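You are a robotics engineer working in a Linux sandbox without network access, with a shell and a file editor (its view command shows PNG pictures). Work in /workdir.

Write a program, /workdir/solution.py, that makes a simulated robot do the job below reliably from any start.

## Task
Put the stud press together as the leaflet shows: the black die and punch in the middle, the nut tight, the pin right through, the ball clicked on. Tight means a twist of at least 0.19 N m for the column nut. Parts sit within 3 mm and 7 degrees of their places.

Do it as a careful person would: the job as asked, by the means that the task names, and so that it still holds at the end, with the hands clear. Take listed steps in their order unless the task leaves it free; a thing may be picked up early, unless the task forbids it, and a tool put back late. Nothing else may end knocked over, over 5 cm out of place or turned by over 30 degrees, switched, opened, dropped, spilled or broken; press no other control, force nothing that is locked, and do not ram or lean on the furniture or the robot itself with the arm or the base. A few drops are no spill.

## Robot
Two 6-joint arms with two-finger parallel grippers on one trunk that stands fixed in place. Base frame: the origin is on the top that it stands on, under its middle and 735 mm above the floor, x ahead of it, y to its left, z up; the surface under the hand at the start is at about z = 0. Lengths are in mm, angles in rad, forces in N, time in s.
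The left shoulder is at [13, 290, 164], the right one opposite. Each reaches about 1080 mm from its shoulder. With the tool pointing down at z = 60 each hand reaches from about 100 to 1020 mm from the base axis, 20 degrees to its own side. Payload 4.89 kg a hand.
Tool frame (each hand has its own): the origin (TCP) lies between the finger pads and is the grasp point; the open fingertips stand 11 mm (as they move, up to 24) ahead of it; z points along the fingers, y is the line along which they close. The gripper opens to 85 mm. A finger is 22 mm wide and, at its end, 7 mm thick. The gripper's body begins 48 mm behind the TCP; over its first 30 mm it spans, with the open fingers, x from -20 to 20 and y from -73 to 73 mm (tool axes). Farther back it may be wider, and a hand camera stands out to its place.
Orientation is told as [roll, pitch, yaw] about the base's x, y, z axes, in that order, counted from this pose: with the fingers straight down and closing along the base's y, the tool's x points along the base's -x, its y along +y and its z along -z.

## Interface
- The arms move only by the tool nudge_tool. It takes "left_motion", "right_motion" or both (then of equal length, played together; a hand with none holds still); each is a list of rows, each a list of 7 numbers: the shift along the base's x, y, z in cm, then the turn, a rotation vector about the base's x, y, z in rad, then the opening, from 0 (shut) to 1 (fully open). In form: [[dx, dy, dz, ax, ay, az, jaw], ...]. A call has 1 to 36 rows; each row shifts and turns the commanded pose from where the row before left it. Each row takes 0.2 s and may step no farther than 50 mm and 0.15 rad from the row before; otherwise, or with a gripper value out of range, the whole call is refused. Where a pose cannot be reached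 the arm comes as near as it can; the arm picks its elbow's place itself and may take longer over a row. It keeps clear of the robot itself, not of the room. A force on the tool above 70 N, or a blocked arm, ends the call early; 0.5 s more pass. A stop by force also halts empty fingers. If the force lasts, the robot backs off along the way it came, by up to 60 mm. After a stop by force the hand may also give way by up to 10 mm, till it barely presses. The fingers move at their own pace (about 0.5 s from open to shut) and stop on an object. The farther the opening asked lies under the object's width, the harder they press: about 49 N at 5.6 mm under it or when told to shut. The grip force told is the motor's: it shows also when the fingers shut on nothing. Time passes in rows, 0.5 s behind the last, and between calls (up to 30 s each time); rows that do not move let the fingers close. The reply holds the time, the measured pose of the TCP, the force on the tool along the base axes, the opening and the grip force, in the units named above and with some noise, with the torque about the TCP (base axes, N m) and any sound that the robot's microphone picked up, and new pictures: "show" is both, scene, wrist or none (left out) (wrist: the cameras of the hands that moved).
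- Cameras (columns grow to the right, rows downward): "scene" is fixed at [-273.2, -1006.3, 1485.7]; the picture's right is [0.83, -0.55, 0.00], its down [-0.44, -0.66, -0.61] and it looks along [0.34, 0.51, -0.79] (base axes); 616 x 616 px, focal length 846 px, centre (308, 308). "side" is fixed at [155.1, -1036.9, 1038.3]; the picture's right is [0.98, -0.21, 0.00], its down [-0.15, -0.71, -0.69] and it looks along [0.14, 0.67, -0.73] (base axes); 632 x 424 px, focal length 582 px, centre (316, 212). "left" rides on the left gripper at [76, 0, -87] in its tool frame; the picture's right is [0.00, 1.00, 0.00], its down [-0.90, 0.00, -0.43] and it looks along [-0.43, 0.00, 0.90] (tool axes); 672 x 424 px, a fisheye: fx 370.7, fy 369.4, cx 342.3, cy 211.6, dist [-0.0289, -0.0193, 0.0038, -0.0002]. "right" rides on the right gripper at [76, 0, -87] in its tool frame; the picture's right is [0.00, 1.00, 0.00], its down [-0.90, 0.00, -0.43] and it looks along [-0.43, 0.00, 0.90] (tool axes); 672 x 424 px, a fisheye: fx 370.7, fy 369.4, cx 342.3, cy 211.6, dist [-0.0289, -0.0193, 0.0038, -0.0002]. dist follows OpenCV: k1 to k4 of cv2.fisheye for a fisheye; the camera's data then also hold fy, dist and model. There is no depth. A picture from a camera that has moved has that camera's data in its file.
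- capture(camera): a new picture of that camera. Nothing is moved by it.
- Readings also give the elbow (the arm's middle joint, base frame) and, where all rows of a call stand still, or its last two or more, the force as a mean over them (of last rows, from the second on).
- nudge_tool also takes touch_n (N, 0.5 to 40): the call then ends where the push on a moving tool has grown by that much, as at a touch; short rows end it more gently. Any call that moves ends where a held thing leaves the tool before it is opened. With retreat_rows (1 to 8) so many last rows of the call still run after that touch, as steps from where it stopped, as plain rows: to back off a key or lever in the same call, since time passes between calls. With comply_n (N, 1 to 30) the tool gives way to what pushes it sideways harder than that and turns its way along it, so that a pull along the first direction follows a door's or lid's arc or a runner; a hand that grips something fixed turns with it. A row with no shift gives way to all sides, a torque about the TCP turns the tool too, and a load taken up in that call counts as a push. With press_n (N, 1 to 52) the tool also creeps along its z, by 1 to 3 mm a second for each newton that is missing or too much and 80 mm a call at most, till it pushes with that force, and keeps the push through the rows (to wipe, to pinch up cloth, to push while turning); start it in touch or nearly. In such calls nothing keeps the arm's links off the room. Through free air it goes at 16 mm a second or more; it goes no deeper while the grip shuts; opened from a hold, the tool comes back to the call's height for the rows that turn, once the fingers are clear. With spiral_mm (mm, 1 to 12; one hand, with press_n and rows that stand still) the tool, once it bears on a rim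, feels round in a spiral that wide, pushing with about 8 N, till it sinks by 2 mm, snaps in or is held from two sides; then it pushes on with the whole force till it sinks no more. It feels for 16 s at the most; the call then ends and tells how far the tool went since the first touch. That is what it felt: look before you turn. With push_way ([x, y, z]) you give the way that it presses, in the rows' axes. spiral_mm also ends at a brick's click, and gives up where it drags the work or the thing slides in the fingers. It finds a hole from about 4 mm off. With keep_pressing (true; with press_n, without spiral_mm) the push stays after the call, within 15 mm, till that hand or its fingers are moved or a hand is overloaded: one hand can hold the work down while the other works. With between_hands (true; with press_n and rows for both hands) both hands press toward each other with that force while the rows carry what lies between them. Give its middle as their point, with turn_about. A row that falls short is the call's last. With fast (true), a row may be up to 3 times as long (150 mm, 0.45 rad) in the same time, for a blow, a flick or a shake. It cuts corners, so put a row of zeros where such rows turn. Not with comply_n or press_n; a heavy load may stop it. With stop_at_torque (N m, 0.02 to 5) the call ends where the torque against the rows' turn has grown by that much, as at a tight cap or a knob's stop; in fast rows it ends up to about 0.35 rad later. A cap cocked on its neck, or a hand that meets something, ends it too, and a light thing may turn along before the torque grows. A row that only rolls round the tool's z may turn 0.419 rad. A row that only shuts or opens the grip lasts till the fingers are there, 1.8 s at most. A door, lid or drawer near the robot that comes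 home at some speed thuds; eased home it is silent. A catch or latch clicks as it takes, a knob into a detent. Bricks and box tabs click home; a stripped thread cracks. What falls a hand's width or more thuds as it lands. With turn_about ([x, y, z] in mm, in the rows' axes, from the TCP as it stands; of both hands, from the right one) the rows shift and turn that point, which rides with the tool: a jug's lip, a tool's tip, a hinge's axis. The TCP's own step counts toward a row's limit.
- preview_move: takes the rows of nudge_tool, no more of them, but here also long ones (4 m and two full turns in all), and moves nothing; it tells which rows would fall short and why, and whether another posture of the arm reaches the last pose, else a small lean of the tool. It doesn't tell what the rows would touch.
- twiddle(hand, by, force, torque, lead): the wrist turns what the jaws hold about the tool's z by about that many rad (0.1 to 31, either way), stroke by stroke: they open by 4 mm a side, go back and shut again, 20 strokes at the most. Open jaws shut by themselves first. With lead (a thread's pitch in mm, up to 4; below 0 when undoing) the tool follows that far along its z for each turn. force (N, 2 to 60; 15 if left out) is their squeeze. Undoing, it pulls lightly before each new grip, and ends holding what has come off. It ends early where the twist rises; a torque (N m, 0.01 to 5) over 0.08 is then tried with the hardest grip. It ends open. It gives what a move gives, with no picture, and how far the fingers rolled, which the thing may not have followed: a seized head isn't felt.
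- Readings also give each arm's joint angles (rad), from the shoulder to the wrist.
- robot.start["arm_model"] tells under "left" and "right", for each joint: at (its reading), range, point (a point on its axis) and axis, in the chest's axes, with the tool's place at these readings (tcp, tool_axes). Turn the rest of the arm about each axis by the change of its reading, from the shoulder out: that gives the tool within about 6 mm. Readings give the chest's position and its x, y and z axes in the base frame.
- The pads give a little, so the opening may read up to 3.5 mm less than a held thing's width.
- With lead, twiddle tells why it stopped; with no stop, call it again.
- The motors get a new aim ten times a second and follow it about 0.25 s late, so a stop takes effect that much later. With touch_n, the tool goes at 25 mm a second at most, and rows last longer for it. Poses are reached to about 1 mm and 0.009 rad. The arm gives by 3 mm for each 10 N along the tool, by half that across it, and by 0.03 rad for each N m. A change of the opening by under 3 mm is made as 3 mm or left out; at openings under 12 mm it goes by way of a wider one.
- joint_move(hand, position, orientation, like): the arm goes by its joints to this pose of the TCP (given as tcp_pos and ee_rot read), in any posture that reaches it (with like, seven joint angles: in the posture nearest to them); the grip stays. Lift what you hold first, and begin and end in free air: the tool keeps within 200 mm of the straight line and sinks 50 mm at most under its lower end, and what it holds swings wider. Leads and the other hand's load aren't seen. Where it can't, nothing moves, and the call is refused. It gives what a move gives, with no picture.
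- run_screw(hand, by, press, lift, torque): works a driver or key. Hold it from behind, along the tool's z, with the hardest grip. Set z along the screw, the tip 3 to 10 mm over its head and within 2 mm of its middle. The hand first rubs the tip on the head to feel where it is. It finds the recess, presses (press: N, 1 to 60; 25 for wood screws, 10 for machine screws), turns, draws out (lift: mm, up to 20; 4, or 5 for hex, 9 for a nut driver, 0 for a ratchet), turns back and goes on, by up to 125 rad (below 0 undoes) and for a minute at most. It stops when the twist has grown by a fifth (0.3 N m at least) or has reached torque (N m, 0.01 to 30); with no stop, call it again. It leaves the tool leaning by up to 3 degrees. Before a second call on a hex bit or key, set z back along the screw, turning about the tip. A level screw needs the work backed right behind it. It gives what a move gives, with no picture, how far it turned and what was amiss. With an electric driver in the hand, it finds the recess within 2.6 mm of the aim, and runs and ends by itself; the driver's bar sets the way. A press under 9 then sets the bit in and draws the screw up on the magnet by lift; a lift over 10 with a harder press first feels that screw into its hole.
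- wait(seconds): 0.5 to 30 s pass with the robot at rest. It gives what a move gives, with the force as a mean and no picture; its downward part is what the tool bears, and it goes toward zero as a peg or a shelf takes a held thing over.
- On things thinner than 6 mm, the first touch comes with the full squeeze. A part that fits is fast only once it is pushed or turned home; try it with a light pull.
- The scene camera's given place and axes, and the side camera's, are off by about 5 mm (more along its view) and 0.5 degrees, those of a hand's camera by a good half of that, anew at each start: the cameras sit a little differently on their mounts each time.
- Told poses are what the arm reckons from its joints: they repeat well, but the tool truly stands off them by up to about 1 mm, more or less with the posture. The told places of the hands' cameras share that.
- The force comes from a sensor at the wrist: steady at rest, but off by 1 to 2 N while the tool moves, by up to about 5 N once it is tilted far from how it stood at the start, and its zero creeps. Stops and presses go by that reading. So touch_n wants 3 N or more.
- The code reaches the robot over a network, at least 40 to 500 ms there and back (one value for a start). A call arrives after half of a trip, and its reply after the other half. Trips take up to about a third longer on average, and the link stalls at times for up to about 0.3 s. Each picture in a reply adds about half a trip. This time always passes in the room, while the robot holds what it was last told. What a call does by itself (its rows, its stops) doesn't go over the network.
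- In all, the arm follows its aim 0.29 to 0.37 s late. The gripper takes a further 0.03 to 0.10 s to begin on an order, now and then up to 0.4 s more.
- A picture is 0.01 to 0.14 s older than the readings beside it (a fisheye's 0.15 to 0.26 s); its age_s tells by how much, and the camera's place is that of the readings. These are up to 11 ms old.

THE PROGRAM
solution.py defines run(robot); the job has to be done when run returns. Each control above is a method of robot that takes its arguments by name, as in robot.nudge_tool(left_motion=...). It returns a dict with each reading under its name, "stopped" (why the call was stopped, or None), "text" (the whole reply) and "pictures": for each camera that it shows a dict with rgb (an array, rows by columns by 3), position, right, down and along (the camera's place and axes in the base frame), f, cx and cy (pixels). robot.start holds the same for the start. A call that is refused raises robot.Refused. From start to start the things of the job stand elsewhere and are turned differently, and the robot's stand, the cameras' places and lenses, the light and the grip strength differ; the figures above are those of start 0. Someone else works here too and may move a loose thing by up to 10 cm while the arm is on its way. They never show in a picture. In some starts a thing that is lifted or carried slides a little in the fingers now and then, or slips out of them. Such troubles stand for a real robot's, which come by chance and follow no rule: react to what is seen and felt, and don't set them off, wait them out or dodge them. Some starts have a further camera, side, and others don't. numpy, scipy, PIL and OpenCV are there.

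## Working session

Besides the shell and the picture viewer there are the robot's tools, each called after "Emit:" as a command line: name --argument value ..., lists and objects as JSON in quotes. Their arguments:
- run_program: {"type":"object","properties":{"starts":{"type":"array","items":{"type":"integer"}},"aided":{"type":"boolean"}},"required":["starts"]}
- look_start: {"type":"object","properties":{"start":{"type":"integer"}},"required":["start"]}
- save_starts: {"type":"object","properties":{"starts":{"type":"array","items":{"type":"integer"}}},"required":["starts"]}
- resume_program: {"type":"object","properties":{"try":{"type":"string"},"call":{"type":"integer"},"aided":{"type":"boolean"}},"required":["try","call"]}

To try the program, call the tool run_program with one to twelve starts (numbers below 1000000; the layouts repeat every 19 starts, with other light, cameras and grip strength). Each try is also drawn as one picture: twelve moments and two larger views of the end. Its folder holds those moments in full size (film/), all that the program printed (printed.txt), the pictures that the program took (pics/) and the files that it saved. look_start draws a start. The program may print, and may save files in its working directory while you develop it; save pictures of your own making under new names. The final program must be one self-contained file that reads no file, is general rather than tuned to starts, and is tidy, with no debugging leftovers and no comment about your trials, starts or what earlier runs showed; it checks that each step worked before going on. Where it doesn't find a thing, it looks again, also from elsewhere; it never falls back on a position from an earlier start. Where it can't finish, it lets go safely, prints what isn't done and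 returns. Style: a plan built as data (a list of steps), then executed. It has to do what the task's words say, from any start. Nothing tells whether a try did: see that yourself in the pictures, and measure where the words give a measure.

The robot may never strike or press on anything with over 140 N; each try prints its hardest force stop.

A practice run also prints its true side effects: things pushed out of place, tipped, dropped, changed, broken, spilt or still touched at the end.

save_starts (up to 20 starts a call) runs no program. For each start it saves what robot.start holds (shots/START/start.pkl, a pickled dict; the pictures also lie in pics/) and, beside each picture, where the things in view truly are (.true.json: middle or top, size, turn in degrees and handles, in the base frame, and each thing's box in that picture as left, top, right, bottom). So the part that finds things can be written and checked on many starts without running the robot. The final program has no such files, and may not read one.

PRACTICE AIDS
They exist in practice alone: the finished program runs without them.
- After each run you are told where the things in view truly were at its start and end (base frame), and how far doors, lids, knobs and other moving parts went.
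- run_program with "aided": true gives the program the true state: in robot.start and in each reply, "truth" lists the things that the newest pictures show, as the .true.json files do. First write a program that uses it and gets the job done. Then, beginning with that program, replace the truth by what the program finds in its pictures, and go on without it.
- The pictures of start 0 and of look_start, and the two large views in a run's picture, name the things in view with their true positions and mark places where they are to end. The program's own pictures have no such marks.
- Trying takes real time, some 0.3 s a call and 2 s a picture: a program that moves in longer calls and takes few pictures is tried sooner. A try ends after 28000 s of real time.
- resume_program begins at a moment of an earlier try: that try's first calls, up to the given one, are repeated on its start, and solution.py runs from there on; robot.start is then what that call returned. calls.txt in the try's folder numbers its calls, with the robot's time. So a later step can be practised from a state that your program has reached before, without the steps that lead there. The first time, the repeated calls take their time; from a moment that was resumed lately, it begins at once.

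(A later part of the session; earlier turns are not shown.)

```bash
cd /workdir; cat src/f_cell.py src/g_scene.py
```

```text
# ---------------------------------------------------------------- moving about

UNKNOWN = Bulk.of([box((150, 900), (-900, 900), (-50, 200))])  # what is kept clear of until the bench is found
LOOSE_PARTS = Bulk.of([box((-200, 380), (-540, 600), (0, 100))])  # and until the parts are found
MEETING_PLACES = np.array(list(itertools.product((340, 440), (0, -170, 170), (170, 250, 340))), float)


@dataclass(eq=False)
class Part:
    kind: Kind
    pose: np.ndarray  # where it was last known to be
    grip: "Grip" = None  # while it is in the fingers
    lost: bool = False
    fitted: bool = False
    setbacks: int = 0

    @property
    def middle(self):
        return apply(self.pose, self.kind.shape.centre)

    @property
    def bulk(self):
        return self.kind.shape.bulk.at(self.pose)


def ball_bulk(spheres):
    count = len(spheres)
    return Bulk(spheres[:, None, :3], np.tile(np.eye(3), (count, 1, 1)), np.tile(spheres[:, None, 3:], 3),
                np.zeros((count, 1, 3), bool))


def hand_bulk(opening):
    ends, rest = gripper(round(min(opening, OPEN)))
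    return ends.bulk + rest.bulk


def hand_gap(opening, tool, obstacles, enough=30.0):
    return min(gap(shape, tool, obstacles, enough) for shape in gripper(round(opening)))


def looking(eye, target, yaw):
    """The tool's pose in which its camera stands at `eye` and has `target` a little clear of the fingers."""
    rotation = tool_rotation(unit(target - eye), yaw) @ turn(Y * 0.32)
    return pose(eye - rotation @ CAMERA_MOUNT[:3, 3], rotation)


def waypoints(arm, start, goal):
    """Poses that a way between these two may lead through: over each of them, and farther out from the shoulder."""
    halfway = arm.leg(start, goal, 60)
    for tool in (start, goal, halfway[len(halfway) // 2]):
        outward = unit((tool[:3, 3] - arm.root) * [1, 1, 0])
        for lift, out in itertools.product((0, 50, 100, 160, 230, 310), (0, 80, 200)):
            if (lift or out) and tool[2, 3] + lift < 480:
                yield shifted(tool, lift * Z + out * outward)


class Cell:
    """The two arms, and what is known of the things around them."""

    def __init__(self, robot):
        self.robot, self.arms = robot, [Arm(robot, name) for name in HANDS]
        self.bench, self.parts, self.surveyed = None, [], False

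    def other(self, arm):
        return self.arms[arm is self.arms[0]]

    def arms_for(self, point):
        """The arms, the one that is better placed for this point first."""
        return sorted(self.arms, key=lambda arm: abs(norm((point - arm.root)[:2]) - 300))

    def things(self, *but):
        """All that is known to stand about, other than the robot and the parts named."""
        if self.bench is None:
            return CAMERA_POLE
        standing = [part.bulk for part in self.parts if not (part.grip or part.lost or part in but)]
        return sum(standing, (BOARD.bulk + HOLDERS + ROOM).at(self.bench) + CAMERA_POLE)

    def obstacles(self):
        if self.surveyed:
            return self.things()
        return self.things() + (UNKNOWN if self.bench is None else LOOSE_PARTS.at(self.bench))

    @staticmethod
    def body(arm):
        """The arm as it stands, with its hand."""
        return ball_bulk(arm.posture(arm.tool, -1).links) + hand_bulk(arm.width).at(arm.tool)

    def stance(self, arm, tool, obstacles, spare=0.08):
        """The arm's posture at this pose if its links are clear of the obstacles and of each other."""
        posture = arm.posture(tool, spare)
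        if posture is None:
            return None
        pairs = ((posture.hand, posture.trunk, 36), (posture.wrist, posture.trunk, 29), (posture.hand, posture.forearm[:-2], 5),
                 (posture.spheres, self.other(arm).column, 36))
        if any(sphere_gap(some, others) < least + 100 * spare for some, others, least in pairs):
            return None
        links = posture.links[8:]
        return posture if (obstacles.distance(links[:, :3]) - links[:, 3]).min() > 9 + 100 * spare else None

    @staticmethod
    def clearance(arm, tool, obstacles):
        """How near the hand and its load come to the obstacles."""
        if arm.load:
            return min(hand_gap(arm.load.grip.width, tool, obstacles), gap(arm.load.kind.shape, tool @ arm.load.grip.hold, obstacles))
        return hand_gap(arm.opening, tool, obstacles)

    def route(self, arm, goal, obstacles):
        """A short clear way to the goal, as (waypoints, postures on the way); None if there is none."""
        ends = arm.aim, goal
        tightest = [self.clearance(arm, end, obstacles) - 1.5 for end in ends]
        low_down = LOOSE_PARTS.at(np.eye(4) if self.bench is None else self.bench)

        def posture_at(tool):
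            away = [norm((tool - end)[:2, 3]) + 60 * norm((tool - end)[:3, :3].ravel()) for end in ends]
            margin = min(18, *(room + 0.25 * distance for room, distance in zip(tightest, away)))
            posture = self.stance(arm, tool, obstacles, 0.03)
            if posture and self.clearance(arm, tool, obstacles) >= margin:
                return posture if min(away) < 80 or self.clearance(arm, tool, low_down) > 0 else None
            return None

        @lru_cache(maxsize=None)
        def postures_on(first, last):
            tools = arm.leg(nodes[first], nodes[last], 20)[::-1]
            postures = list(itertools.takewhile(bool, (posture_at(tools[k]) for k in sorted(range(len(tools)), key=lambda k: k % 4))))
            if not postures:
                lengths[:, last] = np.inf
            if len(postures) < len(tools):
                lengths[first, last] = np.inf
            return postures

        nodes = [*ends, *waypoints(arm, *ends)]
        marks = np.array([[*node[:3, 3], *(250 * node[:3, 2]), 250 * arm.yaw_of(node)] for node in nodes])
        lengths = norm(marks[:, None] - marks) + 40
        for _ in range(400):
            previous, path = dijkstra(lengths, indices=0, return_predecessors=True)[1], [1]
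            while path[0] > 0:
                path.insert(0, previous[path[0]])
            if path[0] < 0:
                break
            legs = list(zip(path, path[1:]))
            if all(postures_on(*leg) and lengths[leg] < np.inf for leg in legs):
                return [nodes[k] for k in path[1:]], [posture for leg in legs for posture in postures_on(*leg)]
        return None

    def park(self, arm, spheres):
        """Move this arm to a resting place that is clear of the spheres."""
        obstacles = self.obstacles() + self.body(self.other(arm))
        for swing, reach in ((0.3, 400), (0.15, 400), (0, 380), (0.6, 380), (1.0, 380), (1.6, 380), (2.2, 380)):
            if self.bench is None and swing > 0:
                continue
            rotation = turn(Z * swing * arm.side)
            place = pose(arm.root + rotation @ [reach, arm.offset, 190], rotation @ DOWN)
            posture = self.stance(arm, place, obstacles)
            if posture and sphere_gap(posture.spheres, spheres) > 45 and (found := self.route(arm, place, obstacles)):
                arm.move(*found[0])
                return
        raise Setback(f"the {arm.name} arm is in the way")

    def travel(self, arm, goal, then=(), show=False):
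        """Go to the goal by a clear way; the other arm also makes room for the poses that are to follow."""
        found, other = self.route(arm, goal, self.obstacles()), self.other(arm)
        if found is None:
            raise Setback(f"no clear way for the {arm.name} arm")
        spheres = np.concatenate([posture.spheres for posture in found[1] + [arm.posture(tool, -1) for tool in then]])
        if sphere_gap(other.posture(other.aim, -1).spheres, spheres) < 45:
            self.park(other, spheres)
        arm.move(*found[0], show=show)

    def meetings(self, arm, offsets):
        """Yields poses for this arm, each with the one of the `offsets` from it that the other hand can then take."""
        other, things = self.other(arm), self.things()
        rotations = np.array([tool_rotation(way, yaw) for way in sphere(110) if way[2] < 0.2 for yaw in steps(np.pi, np.pi / 6)])
        ways = rotations[:, None, :, 2], np.einsum("aij,bj->abi", rotations, np.array(offsets)[:, :3, 2])
        costs = sum(np.arccos(-way[..., 2].clip(-1, 1)) ** 2 + 0.8 * hand.side * way[..., 1] + 9 * (way[..., 2] > 0.2)
                    for hand, way in zip((arm, other), ways))
        costs = costs[..., None] + MEETING_PLACES[:, 2] / 300 + abs(MEETING_PLACES[:, 1]) / 1000

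        @lru_cache(maxsize=None)
        def own(rotation, place):
            tool = pose(MEETING_PLACES[place], rotations[rotation])
            posture = self.stance(arm, tool, things)
            return tool, posture if posture and self.clearance(arm, tool, things) > 25 else None

        for rotation, offset, place in zip(*np.unravel_index(np.argsort(costs, axis=None)[:8000], costs.shape)):
            tool, posture = own(rotation, place)
            for approach in (tool @ offsets[offset], backed(tool @ offsets[offset], 110)):
                partner = posture and self.stance(other, approach, things)
                if not partner or min(sphere_gap(partner.links, posture.spheres), sphere_gap(partner.hand, posture.links),
                                      self.clearance(other, approach, things)) < 25:
                    break
            else:
                yield tool, offsets[offset]

    def meet(self, arm, offsets, standoff=0.0):
        """Bring the other hand to one of the `offsets` from this one, less the standoff, and take a picture."""
        other = self.other(arm)
        for tool, offset in itertools.islice(self.meetings(arm, offsets), 0, 60, 6):
            if self.route(arm, tool, self.things()):
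                self.travel(arm, tool)
                obstacles = self.things() + self.body(arm) + arm.load.kind.shape.bulk.at(tool @ arm.load.grip.hold)
                if found := self.route(other, backed(tool @ offset, 110), obstacles):
                    other.move(*found[0], backed(tool @ offset, standoff), show=True)
                    return offset
        raise Setback("the hands find no place to meet")

    def view(self, arm):
        screen = self.body(self.other(arm)) + ball_bulk(arm.posture(arm.tool, -1).trunk) + hand_bulk(arm.width).at(arm.tool)
        if self.bench is not None:
            screen += ROOM[1:].at(self.bench)
        return View(arm.picture(), arm, screen + CAMERA_POLE)

    def look(self, arm, target, spots):
        """A view of the target from the first of the spots, given as (eye, yaw), that the hand can get to."""
        obstacles = self.obstacles()
        tools = (looking(eye, target, yaw) for eye, yaw in spots)
        clear = (tool for tool in tools if self.stance(arm, tool, obstacles) and self.clearance(arm, tool, obstacles) > 25)
        for tool in itertools.islice(clear, 5):
            try:
                self.travel(arm, tool, show=True)
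                return self.view(arm)
            except Setback:
                continue
        return None

    def look_closely(self, target, size, earlier, things, pitch=0.7):
        """A slanting view of the target from near by, from another side than the earlier views."""
        for arm in self.arms_for(target):
            spots, outward = [], heading(target - arm.root)
            for distance, slant, swing in itertools.product((165, 200, 250, 320), (pitch, 0.6 * pitch), steps(2.7, 0.3)):
                sight = turn(Z * (outward + swing)) @ [math.sin(slant), 0, -math.cos(slant)]
                eye = target - (distance + size) * sight
                alike = sum(max(0, 0.85 - angle_between(sight, target - view.eye)) for view in earlier)
                hidden = things.hit(target[None] - 12 * sight, -sight[None], -4)[0] < distance
                cost = distance / 100 + 2 * (pitch - slant) + 0.25 * abs(swing) + 4 * alike + 2 * hidden
                spots.append((cost + 0.15 * abs(outward + swing - arm.yaw_of(arm.aim)), eye, outward + swing))
            if view := self.look(arm, target, [spot[1:] for spot in sorted(spots, key=lambda spot: spot[0])]):
                return view
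        raise Setback("no hand can get a close look")
# ---------------------------------------------------------------- knowing where things are

SURVEY_SPOTS = ((-70, -120, 130), (20, 30, 130), (130, 170, 130), (130, 170, 370), (20, 30, 370), (-70, -120, 370))
SURVEY_DODGES = ((0, 0, 0), (40, 0, 0), (0, 50, 0), (40, 50, 0), (0, 0, -1.2), (0, 0, 1.2), (80, 50, 0), (120, 50, 0))
SURVEY_BOX = ((-280, -545, 0), (370, 590, 100))
SURE = 0.42  # the likeness from which a find is trusted


def find_base(cell):
    """The rough pose of the press's base, from the first two views that show it."""
    views = []
    for arm, (eye_y, target_y) in itertools.product(cell.arms, ((0, 0), (150, 30), (-130, -60), (300, 200))):
        eyes = [np.array([x, eye_y * arm.side, 400.0]) for x in (260, 320)]
        if view := cell.look(arm, np.array([400.0, target_y * arm.side, 0]), [(eye, 0) for eye in eyes]):
            arm.tint = np.median(view.rgb[60:260, 140:540].reshape(-1, 3), 0)
            views = views[-2:] + [view]
        if len(views) > 1:
            volume = Volume(views, (120, -350, 0), np.array([600, 350, 100]), 4, ["green"], CAMERA_POLE)
            guesses = volume.search(BASE_SHAPE, "green", UP, steps(1, 0.05), (10, 12))
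            merit, guess = max(guesses, key=lambda guess: guess[0], default=(0, None))
            if merit > 0.8:
                return fit(BASE_SHAPE, shifted(guess, -Z * guess[2, 3]), views, CAMERA_POLE, (6, 6, 0, 0, 0, 0.05), (10, 7, 5, 3))
    raise Setback("the base of the press is nowhere to be seen")


def get_bearings(cell):
    """Find the bench, and from it each camera's true place and the board's colour in it."""
    base = Part(BASE, find_base(cell), fitted=True)
    cell.parts, cell.bench = [base], base.pose
    for arm in cell.arms:
        target, views = apply(cell.bench, (45, 0, 40)), []
        for distance, pitch, swing in ((380, 0.15, 0), (250, 0.55, -1.3), (240, 0.7, 0), (250, 0.55, 1.3)):
            sight = turn(Z * swing * arm.side) @ [math.sin(pitch), 0, -math.cos(pitch)]
            views.append(cell.look(arm, target, [(target - (distance + more) * sight, swing * arm.side) for more in (0, 40, 80)]))
        views = [view for view in views if view]
        if len(views) < 2:
            raise Setback(f"the {arm.name} camera cannot get a view of the press")
        arm.mount, base.pose, miss = calibrate(views, cell.bench, cell.things(base))
        if miss > 1.5:
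            raise Setback(f"the {arm.name} camera's views of the press do not agree")
        cell.bench = base.pose
        board = apply(cell.bench, list(itertools.product(range(-130, 180, 15), range(-400, 400, 15), [BOARD_TOP])))
        arm.tint = np.median(np.concatenate([view.sample(view.rgb, view.project(board[view.shows(board, cell.things())]))
                                             for view in views]), 0)


def survey(cell, kit, height=390, fallen=False):
    """Look over the whole table for those parts of the kit whose places are not known."""
    views = []
    for arm, (eye_x, target_x, y) in itertools.product(cell.arms, SURVEY_SPOTS):
        spots = [(apply(cell.bench, (eye_x + ahead, (y - inward) * arm.side, height)), yaw * arm.side)
                 for ahead, inward, yaw in SURVEY_DODGES]
        views.append(cell.look(arm, apply(cell.bench, (target_x, 1.05 * y * arm.side, 0)), spots))
    views, corners = [view for view in views if view], apply(cell.bench, SURVEY_BOX)
    for least, rivals, effort in ((0.52, 1, 1), (0.15, 1 + fallen, 4)):
        missing = list((Counter(kit) - Counter(part.kind for part in cell.parts)).elements())
        if missing:
            finds = identify(missing * rivals, views, *corners, cell.things(), 2.5, fallen, effort=effort)
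            cell.parts += [Part(kind, placing) for score, kind, placing in finds if score > least]
    cell.surveyed = True


def settled(kind, placing, others):
    """The pose with the noise taken out of it: level if it nearly is, and resting on what it nearly touches."""
    for mask in ((0, 0, 1), (1, 1, 0)) if kind.round else np.eye(3):
        up = placing[:3, :3] @ (placing[2, :3] * mask)
        if angle_between(up, Z) * kind.shape.radius < 2:
            placing = turned(placing, turn_onto(up, Z), apply(placing, kind.shape.centre))
    lift = np.arange(-2.5, 2.6, 0.25)
    gaps = np.array([kind.gaps(shifted(placing, Z * height), others).min() for height in lift])
    return shifted(placing, Z * lift[gaps > 0][0]) if gaps[0] < 0 < gaps[-1] else placing


def examine(cell, part):
    """Find the part's pose anew from near by, and those of its neighbours.  Gives the views; none if it is not there."""
    kind, target, views = part.kind, part.middle, []
    top = target[2] + kind.shape.radius + 30
    if part.lost:
        target = target - Z * (cell.things().hit(target[None], -Z[None])[0] - 12)
    for reach in (110, 130, 130) if part.lost else (35, 120, 120):
        for _ in range(1 if views else 2):
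            views.append(cell.look_closely(target, 0.8 * kind.shape.radius + 50 * part.lost, views, cell.things(part)))
        for other in cell.parts:
            if not (other is part or other.fitted or other.lost) and other.bulk.distance(target[None])[0] < kind.shape.radius + 90:
                score, _, placing = refine(other.kind, other.pose, views, cell.things(other))
                other.pose = placing if score > SURE else other.pose
        span, level = (kind.shape.radius + reach) * np.array([1, 1, 0]), target * [1, 1, 0]
        finds = identify([kind], views[-3:], level - span, level + span + Z * max(top, 80), cell.things(part),
                         1.5 if span[0] < 85 else 2, reach > 100 or part.setbacks > 0, [(kind, part.pose)])
        if finds and finds[0][0] > SURE:
            part.pose, part.lost = settled(kind, finds[0][2], cell.things(part)), False
            return views if norm((part.middle - target)[:2]) < 30 else examine(cell, part)
    return []


def hole_in_ball(views, centres, others, expected):
    """The direction of the ball's hole and True; or, if no view shows it, its likeliest direction and False."""
    ways, merit, seen = sphere(3000), np.zeros(3000), np.zeros(3000)
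    first = unit(cross(ways, [0.6, 0.8, 0]))
    ring = circle(8)[:, :1, None] * first + circle(8)[:, 1:2, None] * cross(ways, first)
    for view, centre in zip(views, centres):
        mouths = centre + KNOB_FLAT * ways
        facing = ramp((unit(view.eye - mouths) * ways).sum(1), 0.15, 0.6) * view.shows(mouths, others)
        inside, around = (np.log(view.sample(view.soft, view.project(mouths + radius * ring)).mean(-1) + 6.0) for radius in (2.3, 6.3))
        merit += facing * (np.sort(around, 0)[1] - inside.mean(0) - 0.12)
        seen = np.maximum(seen, facing)
    if merit.max() > 0.12:
        near = ways @ ways[merit.argmax()] > 0.95
        return unit(np.maximum(merit - 0.6 * merit.max(), 0) * near @ ways), True
    odds = (1 - seen) ** 2 * np.exp(2 * ways @ expected)
    return ways[::10][(ramp(ways[::10] @ ways.T, 0.3, 0.9) @ odds).argmax()], False


def with_hole(placing, direction):
    """The ball's pose, turned so that its hole points this way."""
    return turned(placing, turn_onto(-placing[:3, 2], direction), apply(placing, Z * KNOB_FLAT))


def examine_ball(cell, part, views):
    """Go round the lying ball until its hole is seen, or as much of it as can be."""
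    centre, others = apply(part.pose, Z * KNOB_FLAT), cell.things(part)
    while True:
        direction, found = hole_in_ball(views, [centre] * len(views), others, -Z)
        if found or len(views) > 4:
            part.pose = with_hole(part.pose, direction)
            return
        views.append(cell.look_closely(centre, 10, views, others, pitch=1.0))


def seek(cell, kind, kit, seat):
    """A loose part of this kind, freshly seen from near by."""
    def awkwardness(part):
        return norm(part.pose[:3, 3] - seat[:3, 3]) > 25, part.setbacks, round(1 - abs(part.pose[2, 2]), 1), cell.parts.index(part)

    for height in (None, 330, 280, 400):
        if height:
            survey(cell, kit, height, fallen=True)
        for part in sorted((part for part in cell.parts if part.kind is kind and not part.fitted), key=awkwardness):
            if views := examine(cell, part):
                if kind is KNOB and norm(part.pose[:3, 3] - seat[:3, 3]) > 25:
                    examine_ball(cell, part, views)
                return part
            cell.parts.remove(part)
    raise Missing(f"the {kind.name} is nowhere to be seen")


def measure_hold(cell, arm, view):
    """Find how the part truly sits in the fingers: about as it was gripped, unless it has clearly slid or swung."""
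    part, tool, others = arm.load, arm.tool, cell.things()
    shape, across = part.kind.shape, tool[:3, 1]
    fall = unit(tool[2, 1] * across - Z)

    def trial(slide, swing):
        start = shifted(turned(tool @ part.grip.hold, turn(swing * across), apply(tool, Z * 16)), slide * fall)
        leeway = (0.8, 0.5, 2 if slide else 0.5, 0.003, 0.06 if swing else 0.008, 0.003)
        placing = fit(shape, start, [view], others, leeway, (9, 6, 4, 2.5, 2, 1.5), np.column_stack([cross(across, fall), across, fall]))
        return edge_support(shape, placing, [view], others) - 0.14 * bool(slide) - 0.08 * bool(swing), placing

    slips = [(slide, 0) for slide in (0, 2, 5, 9, -2, -5)] + [(1, swing) for swing in (-0.3, -0.12, 0.12, 0.3) if part.kind is not KNOB]
    support, placing = max((trial(*slip) for slip in slips), key=lambda find: find[0])
    if support > 0.25:
        part.grip = replace(part.grip, hold=inverse(tool) @ placing)


def drift(cell, view, part, hidden=None):
    """The small move that takes a fitted part from its known pose to where this view shows it."""
    others = cell.things(part) if hidden is None else cell.things(part) + hidden
    placing = fit(part.kind.shape, part.pose, [view], others, (1.5, 1.5, 0.5, 0.001, 0.001, 0.008), (6, 4, 3, 2, 1.5))
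    return placing @ inverse(part.pose)
```

```bash
cd /workdir; cat src/h_grips.py src/i_actions.py
```

```text
# ---------------------------------------------------------------- choosing grips

SPREAD = 10.0  # how much wider than a part the fingers open
STANDOFF = 45.0  # the straight run of the open hand to a part and away from it
LIFT = 55.0
HOVER = 22.0  # the gap between a part and its seat while both are looked at
STEEPEST = 1.15  # how far the hand may lean to pick a part up
NO_WAY = (np.inf, None)


@dataclass
class Grip:
    hold: np.ndarray  # the part's pose in the tool frame
    width: float
    cost: float
    pinch: int
    central: bool


@lru_cache(maxsize=None)
def grips_on(kind):
    """All ways to have the pads on the kind's pinches: from any side, and more or less deep and off centre."""
    grips = []
    for (rank, (middle, across, width)), side, lean in itertools.product(
            enumerate(kind.pinches), SIDES[kind.round:], np.arange(0, 2 * np.pi, np.pi / 12)):
        along = turn(across * lean) @ (-X if across[2] else -Z)
        rotation = np.column_stack([cross(side * across, along), side * across, along])
        for aside, depth in itertools.product((0, -4, 4, -7, 7), (2, 4, 6, 9, 13)):
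            tool = pose(middle - rotation @ [aside, 0, fingertip(width) - depth], rotation)
            grips.append(Grip(inverse(tool), width, 0.3 * rank + 0.05 * abs(aside) + 1.6 / depth, rank, aside == 0))
    return grips


def cheapest(candidates, judge):
    """The cheapest (cost, result) that `judge` makes of the candidates, given as (least cost, item)."""
    best = NO_WAY
    for least, item in sorted(candidates, key=lambda candidate: candidate[0]):
        if least >= best[0] - 0.04:
            break
        best = min(best, judge(least, item), key=lambda outcome: outcome[0])
    return best


def tools_at(arm, kind, grip, placing, steepest):
    """Costs and poses of the tool that has this grip on a part in this pose."""
    tools = placing @ kind.symmetries @ inverse(grip.hold)
    lean = np.arccos(-tools[:, 2, 2].clip(-1, 1))
    outward = unit((placing[:3, 3] - arm.root) * [1, 1, 0])
    return np.where(lean < steepest, lean ** 2 + 0.1 * (1 + tools[:, :3, 0] @ outward), np.inf), tools


def plan_reach(cell, arm, part, grip, placing, out, steepest, wanted):
    """(cost, tool) for taking or leaving the part in this pose, from which the shift `out` frees it."""
    costs, tools = tools_at(arm, part.kind, grip, placing, steepest)
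    things = cell.things(part)
    around = things + part.kind.shape.bulk.at(placing)

    def crowding(room):
        return np.where(room > 0.5, 0.4 * np.maximum(wanted - room, 0), np.inf)

    def judge(_, k):
        tool, room = tools[k], wanted
        if not all(cell.stance(arm, place, things) for place in (tool, shifted(tool, out), backed(tool, STANDOFF))):
            return NO_WAY
        for share in (0, 0.33, 0.67, 1):
            room = min(room, hand_gap(grip.width + SPREAD, backed(tool, share * STANDOFF), around, wanted))
            if room <= 0.5:
                return NO_WAY
            room = min(room, hand_gap(grip.width, shifted(tool, share * out), things, wanted))
        return costs[k] + crowding(room), tool

    corners = np.array([(x, side * (grip.width / 2 + y), fingertip(grip.width), 1)
                        for x in (-11, -4, 4, 11) for side in SIDES for y in (0, 6, 12)])
    corners = (corners @ tools.transpose(0, 2, 1))[..., :3]
    room = things.near(corners[0].mean(0), 70).distance(corners.reshape(-1, 3)).reshape(len(tools), -1).min(1)
    return cheapest(zip(costs + crowding(room), range(len(tools))), judge)


def plan_fit(cell, arm, part, grip, step):
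    """(cost, (tool, how far short of its seat the part then is)) for fitting the part with this grip."""
    def judge(least, short):
        out = -step.way_in(cell) * (step.entry + HOVER - short)
        cost, tool = plan_reach(cell, arm, part, grip, step.home(cell, short), out, step.steepest, 2.0)
        return least + cost, (tool, short)

    return cheapest({0.15 * slack: step.rest + slack for slack in (0, step.slack / 2, step.slack)}.items(), judge)


def least_fit_cost(cell, arm, grip, step):
    return tools_at(arm, step.kind, grip, step.home(cell), step.steepest)[0].min()


def plan_handover(cell, giver, part, held, step):
    """(cost, (grip, poses in the giver's tool frame)) for the other hand to take the part over and then fit it."""
    taker, holding = cell.other(giver), hand_bulk(held.width) + hand_bulk(held.width + SPREAD)
    loaded = holding + part.kind.shape.bulk.at(held.hold)

    def clear(grip, offset):
        return offset[2, 2] < 0.3 and all(
            hand_gap(grip.width, shifted(offset, Z * back), holding, 3) >= 3
            and hand_gap(grip.width + SPREAD, backed(offset, back), loaded, 3) >= 3 for back in (0, 15, 30, 50, 80))

    def judge(_, grip):
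        offsets = [offset for offset in held.hold @ part.kind.symmetries @ inverse(grip.hold) if clear(grip, offset)]
        return (grip.cost + plan_fit(cell, taker, part, grip, step)[0], (grip, offsets)) if offsets else NO_WAY

    return cheapest([(grip.cost + least_fit_cost(cell, taker, grip, step), grip)
                     for grip in grips_on(part.kind) if grip.central], judge)


def picks_of(cell, part):
    """The grips that are not too steep for the lying part, as (least cost, (arm, grip, their own cost))."""
    picks = [(tools_at(arm, part.kind, grip, part.pose, STEEPEST)[0].min(), arm, grip, grip.cost + 0.5 * rank)
             for rank, arm in enumerate(cell.arms_for(part.middle)) for grip in grips_on(part.kind)]
    return [(least + cost, (arm, grip, cost)) for least, arm, grip, cost in picks if least < np.inf]


def plan_pick(cell, part, arm, grip, cost):
    """(cost, (arm, grip, tool)) for picking the part up in this way."""
    more, tool = plan_reach(cell, arm, part, grip, part.pose, Z * LIFT, STEEPEST, 3.5)
    return cost + more, (arm, grip, tool)


def plain_picks(cell, part):
    """The best way to pick the part up by each of its pinches, whatever is to follow; the best of them first."""
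    picks = picks_of(cell, part)
    bests = [cheapest([pick for pick in picks if pick[1][1].pinch == rank], lambda _, choice: plan_pick(cell, part, *choice))
             for rank in range(len(part.kind.pinches))]
    return [pick for cost, pick in sorted(bests, key=lambda best: best[0]) if pick]


def choose_pick(cell, part, step):
    """(arm, grip, tool): so that the part can be fitted at once, or else be handed over, or at least be moved."""
    def judge(_, choice):
        cost, pick = plan_pick(cell, part, *choice)
        return (cost + plan_fit(cell, pick[0], part, pick[1], step)[0], pick) if cost < np.inf else NO_WAY

    direct = cheapest([(least + least_fit_cost(cell, *choice[:2], step), choice) for least, choice in picks_of(cell, part)], judge)[1]
    picks = [direct] if direct else plain_picks(cell, part)
    if len(picks) > 1:
        return next((pick for pick in picks if plan_handover(cell, pick[0], part, pick[1], step)[1]), picks[0])
    return picks[0] if picks else None
# ---------------------------------------------------------------- handling the parts

def close_on(arm, part, grip):
    arm.move(opening=0, rest=3)
    if abs(arm.width - grip.width) > 3.5:
        arm.move(opening=max(arm.width, grip.width) + SPREAD, rest=2)
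        arm.move(backed(arm.aim, STANDOFF), step=15)
        raise Setback(f"the fingers did not close on the {part.kind.name} as they should")


def reach_in(arm, tool, part):
    """Run the open hand straight in to the pose; it backs out if it meets something on the way."""
    standoff = arm.aim
    arm.move(backed(tool, 20), step=15)
    if arm.move(tool, step=3, touch_n=5, rest=1):
        if (tool - arm.tool)[:3, 3] @ tool[:3, 2] > 3:
            arm.move(backed(arm.aim, 20), standoff, step=15)
            raise Setback(f"the hand met something on its way to the {part.kind.name}")
        arm.move(backed(arm.aim, 1), step=3)


def pick_up(cell, part, arm, grip, tool):
    kind = part.kind
    arm.move(opening=grip.width + SPREAD)
    cell.travel(arm, backed(tool, STANDOFF), then=[tool, shifted(tool, Z * LIFT)], show=True)
    views, others = [cell.view(arm)], cell.things(part)
    seen = fit(kind.shape, part.pose, views, others, (1.5, 1.5, 0.3, 0.005, 0.005, 0.02 * (not kind.round)), (6, 4, 3, 2, 1.5))
    if likeness(kind, seen, views, others) < 0.3:
        raise Setback(f"the {kind.name} is no longer where it was")
    reach_in(arm, seen @ inverse(part.pose) @ tool, part)
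    close_on(arm, part, grip)
    arm.load, part.grip = part, grip
    if arm.move(shifted(arm.aim, Z * LIFT), step=5, touch_n=22):
        let_go(arm)
        raise Setback(f"the {kind.name} is stuck")


def let_go(arm):
    """Open the fingers and draw the hand back."""
    width, part = arm.load.grip.width, arm.unload()
    arm.move(opening=width + SPREAD, rest=2)
    arm.move(backed(arm.aim, STANDOFF), step=15, show=True)
    return part


def put_down(cell, arm):
    """Set the held part down on a free spot of the board."""
    part, things = arm.load, cell.things()
    below = max(fingertip(part.grip.width), apply(part.grip.hold, part.kind.shape.skin)[:, 2].max())
    spots = apply(cell.bench, list(itertools.product(range(-90, 150, 20), range(-370, 371, 20), [BOARD_TOP + 20])))
    room = things[things.centre[:, 0, 2] > BOARD_TOP].distance(spots)
    for k in np.argsort(norm(spots - arm.aim[:3, 3]) / 12 - np.minimum(room, 70 + part.kind.shape.radius))[:150]:
        tool = pose(spots[k] + Z * below, tool_rotation(-Z, heading(spots[k] - arm.root)))
        if cell.stance(arm, tool, things) and cell.clearance(arm, tool, things) > 18 and cell.route(arm, tool, things):
            cell.travel(arm, tool)
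            arm.move(shifted(tool, -Z * 35), step=2, touch_n=4)
            break
    let_go(arm).lost = True


def fetch(cell, part, step):
    """Pick the part up for this step and give the arm; where it is hemmed in, first move its nearest neighbour away."""
    if pick := choose_pick(cell, part, step):
        pick_up(cell, part, *pick)
        return pick[0]
    loose = [other for other in cell.parts if not (other is part or other.fitted or other.lost)]
    for other in sorted(loose, key=lambda other: gap(part.kind.shape, part.pose, other.bulk, 80)):
        if gap(part.kind.shape, part.pose, other.bulk, 80) < 80 and examine(cell, other) and (picks := plain_picks(cell, other)):
            pick_up(cell, other, *picks[0])
            put_down(cell, picks[0][0])
            examine(cell, other)
            break
    raise Setback(f"there was no room to take the {part.kind.name}")


def hand_over(cell, giver, step):
    part, taker = giver.load, cell.other(giver)
    plan = plan_handover(cell, giver, part, part.grip, step)[1]
    if plan is None:
        put_down(cell, giver)
        raise Setback(f"the {part.kind.name} cannot be fitted as it is held")
    grip, offsets = plan
    taker.move(opening=grip.width + SPREAD)
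    offset = cell.meet(giver, offsets, STANDOFF)
    held = giver.tool @ part.grip.hold
    seen = fit(part.kind.shape, held, [cell.view(taker)], cell.things(), (1, 1, 1, 0.003, 0.003, 0.003), (6, 4, 3, 2, 1.5))
    reach_in(taker, seen @ inverse(held) @ giver.tool @ offset, part)
    close_on(taker, part, grip)
    let_go(giver)
    taker.load, part.grip = part, grip
    giver.move(backed(giver.aim, STANDOFF), step=15)
    return taker


def inspect_ball(cell, arm):
    """Show the held ball to the other camera until that has seen its hole squarely; False if it never does."""
    part, other = arm.load, cell.other(arm)
    own = cell.view(arm)
    measure_hold(cell, arm, own)
    centre, hand = apply(part.grip.hold, Z * KNOB_FLAT), hand_bulk(part.grip.width)
    views, centres = [own.moved(inverse(arm.tool))], [centre]
    other.move(opening=OPEN)
    for _ in range(5):
        hole = -part.grip.hold[:3, 2]
        ways = [way for way in sphere(150) if way @ hole > 0.86 and np.isinf(hand.hit(centre + 16 * way, way[None], -3)[0])]
        offsets = [pose(centre, turn_onto(Z, way)) @ looking(Z * 165, np.zeros(3), yaw) for way in ways for yaw in steps(np.pi, 0.8)]
        offsets = [offset for offset in offsets if hand_gap(OPEN, offset, hand) > 15]
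        if not offsets:
            break
        cell.meet(arm, offsets)
        views.append(cell.view(other).moved(inverse(arm.tool)))
        seen = fit(KNOB_SHAPE, part.grip.hold, views[-1:], hand[:0], (1.5, 1.5, 1.5, 0, 0, 0), (7, 5, 3, 2, 1.5))
        centres.append(apply(seen, Z * KNOB_FLAT))
        other.move(backed(other.aim, 60))
        hole, found = hole_in_ball(views, centres, hand[:0], hole)
        part.grip = replace(part.grip, hold=with_hole(part.grip.hold, hole))
        if found and angle_between(hole, views[-1].eye - centre) < 0.8:
            return True
    return False


def make_ready(cell, arm, step):
    """Pass the part from hand to hand until one can fit it; gives that arm."""
    for _ in range(3):
        if (step.kind is not KNOB or inspect_ball(cell, arm)) and plan_fit(cell, arm, arm.load, arm.load.grip, step)[0] < np.inf:
            return arm
        arm = hand_over(cell, arm, step)
    raise Setback(f"neither hand gets a grip with which it can fit the {step.kind.name}")


def line_up(cell, arm, step):
    """Hover before the seat and look at both; gives the tool's goal and how far short of its seat that leaves the part."""
    part = arm.load
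    for _ in range(3):
        cost, plan = plan_fit(cell, arm, part, part.grip, step)
        if cost == np.inf:
            break
        tool, short = plan
        placing = tool @ part.grip.hold
        hover = shifted(tool, -step.way_in(cell) * (step.entry + HOVER - short))
        cell.travel(arm, hover, then=[tool, backed(tool, STANDOFF)], show=True)
        view = cell.view(arm)
        measure_hold(cell, arm, view)
        held = part.kind.shape.bulk.at(arm.tool @ part.grip.hold)
        goal = drift(cell, view, step.support(cell), held) @ placing @ inverse(part.grip.hold)
        if norm((goal - tool)[:3, 3]) < 6 and angle_between(goal[:3, 2], tool[:3, 2]) < 0.1:
            return goal, short
    raise Setback(f"the {part.kind.name} has shifted in the fingers")


def fit_in(cell, arm, step):
    """Guide the held part into its seat, feeling round for the way in where it catches."""
    goal, short = line_up(cell, arm, step)
    way, hover = step.way_in(cell), arm.aim
    mouth = shifted(goal, -way * (step.entry - short + 4))

    def left():
        return (goal - arm.tool)[:3, 3] @ way

    arm.trim(mouth, way)
    arm.move(shifted(goal, way * (3 if short == step.rest else 0)), step=2, rest=1, touch_n=step.touch)
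    for press in (10, 12, 16, 22):
        if left() > 1.5:
            arm.move(rest=3, press_n=press, spiral_mm=4, push_way=way.tolist())
    if left() > 2.5:
        arm.move(shifted(arm.aim, -way * (step.entry - short + 4 - left())), step=4, touch_n=25)
        arm.move(hover, step=10)
        raise Setback(f"the {step.kind.name} does not go into its seat")


def is_seated(cell, part, step, views):
    """Whether the views show the part in its seat, or resting on the way into it."""
    part.pose = step.home(cell, step.rest)
    views = [view.moved(inverse(drift(cell, view, step.support(cell)))) for view in views]
    others, finds = cell.things(part), []
    for short in np.linspace(0, step.rest, 1 + int(step.rest / 3)):
        placing = fit(part.kind.shape, step.home(cell, short), views, others, (1, 1, 1.5, 0.02, 0.02, 0.02), (7, 5, 3, 2, 1.5))
        if part.kind.apart(placing, step.home(cell, short)) < 2.8:
            finds.append((likeness(part.kind, placing, views, others), short))
    score, short = max(finds, default=(0, step.rest))
    part.pose = step.home(cell, short)
    return score > 0.35


def second_look(cell, part):
    views = []
    for _ in range(2):
        views.append(cell.look_closely(part.middle, 0.8 * part.kind.shape.radius, views, cell.things(part)))
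    return views


def come_over(cell, part, step, opening, height):
    """Bring a hand straight over the part's axis; gives the arm and its pose with the fingertips at that height of the part."""
    place, things = apply(part.pose, Z * (height + fingertip(opening))), cell.things()
    for arm in sorted(cell.arms, key=lambda arm: norm(arm.aim[:3, 3] - place)):
        for swing in (0, -0.5, 0.5, -1, 1):
            tool = pose(place, tool_rotation(-Z, heading(place - arm.root) + swing))
            if cell.stance(arm, tool, things) and cell.stance(arm, backed(tool, STANDOFF), things):
                arm.move(opening=opening)
                cell.travel(arm, backed(tool, STANDOFF), then=[tool], show=True)
                return arm, drift(cell, cell.view(arm), step.support(cell)) @ tool
    raise Setback(f"no hand can get over the {part.kind.name}")


def screw_down(cell, part, step):
    arm, tool = come_over(cell, part, step, 40, 6)
    reach_in(arm, tool, part)
    tight, height = False, np.inf
    while not tight and tool[2, 3] - step.rest - 4 < arm.tool[2, 3] < height - 1:
        height = arm.tool[2, 3]
        tight = arm.screw(NUT_TORQUE, THREAD_PITCH)
    arm.unwind(STANDOFF)
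    arm.move(backed(tool, STANDOFF), show=True)
    home = replace(step, rest=0.0)
    if not (tight and (is_seated(cell, part, home, [cell.view(arm)]) or is_seated(cell, part, home, second_look(cell, part)))):
        raise Setback("the nut is not down tight")


def click_on(cell, part, step):
    arm, tool = come_over(cell, part, step, 0, KNOB_FLAT + 15.4)
    arm.move(backed(tool, 6), step=15)
    if arm.move(backed(tool, -8), step=2, touch_n=4):
        for press in (40, 52):
            if not any("snap" in sound for hand in cell.arms for sound in hand.heard):
                arm.move(rest=15, press_n=press)
    arm.move(backed(tool, STANDOFF), step=15)
    if not any("snap" in sound for hand in cell.arms for sound in hand.heard):
        raise Setback("the ball has not clicked on")
```

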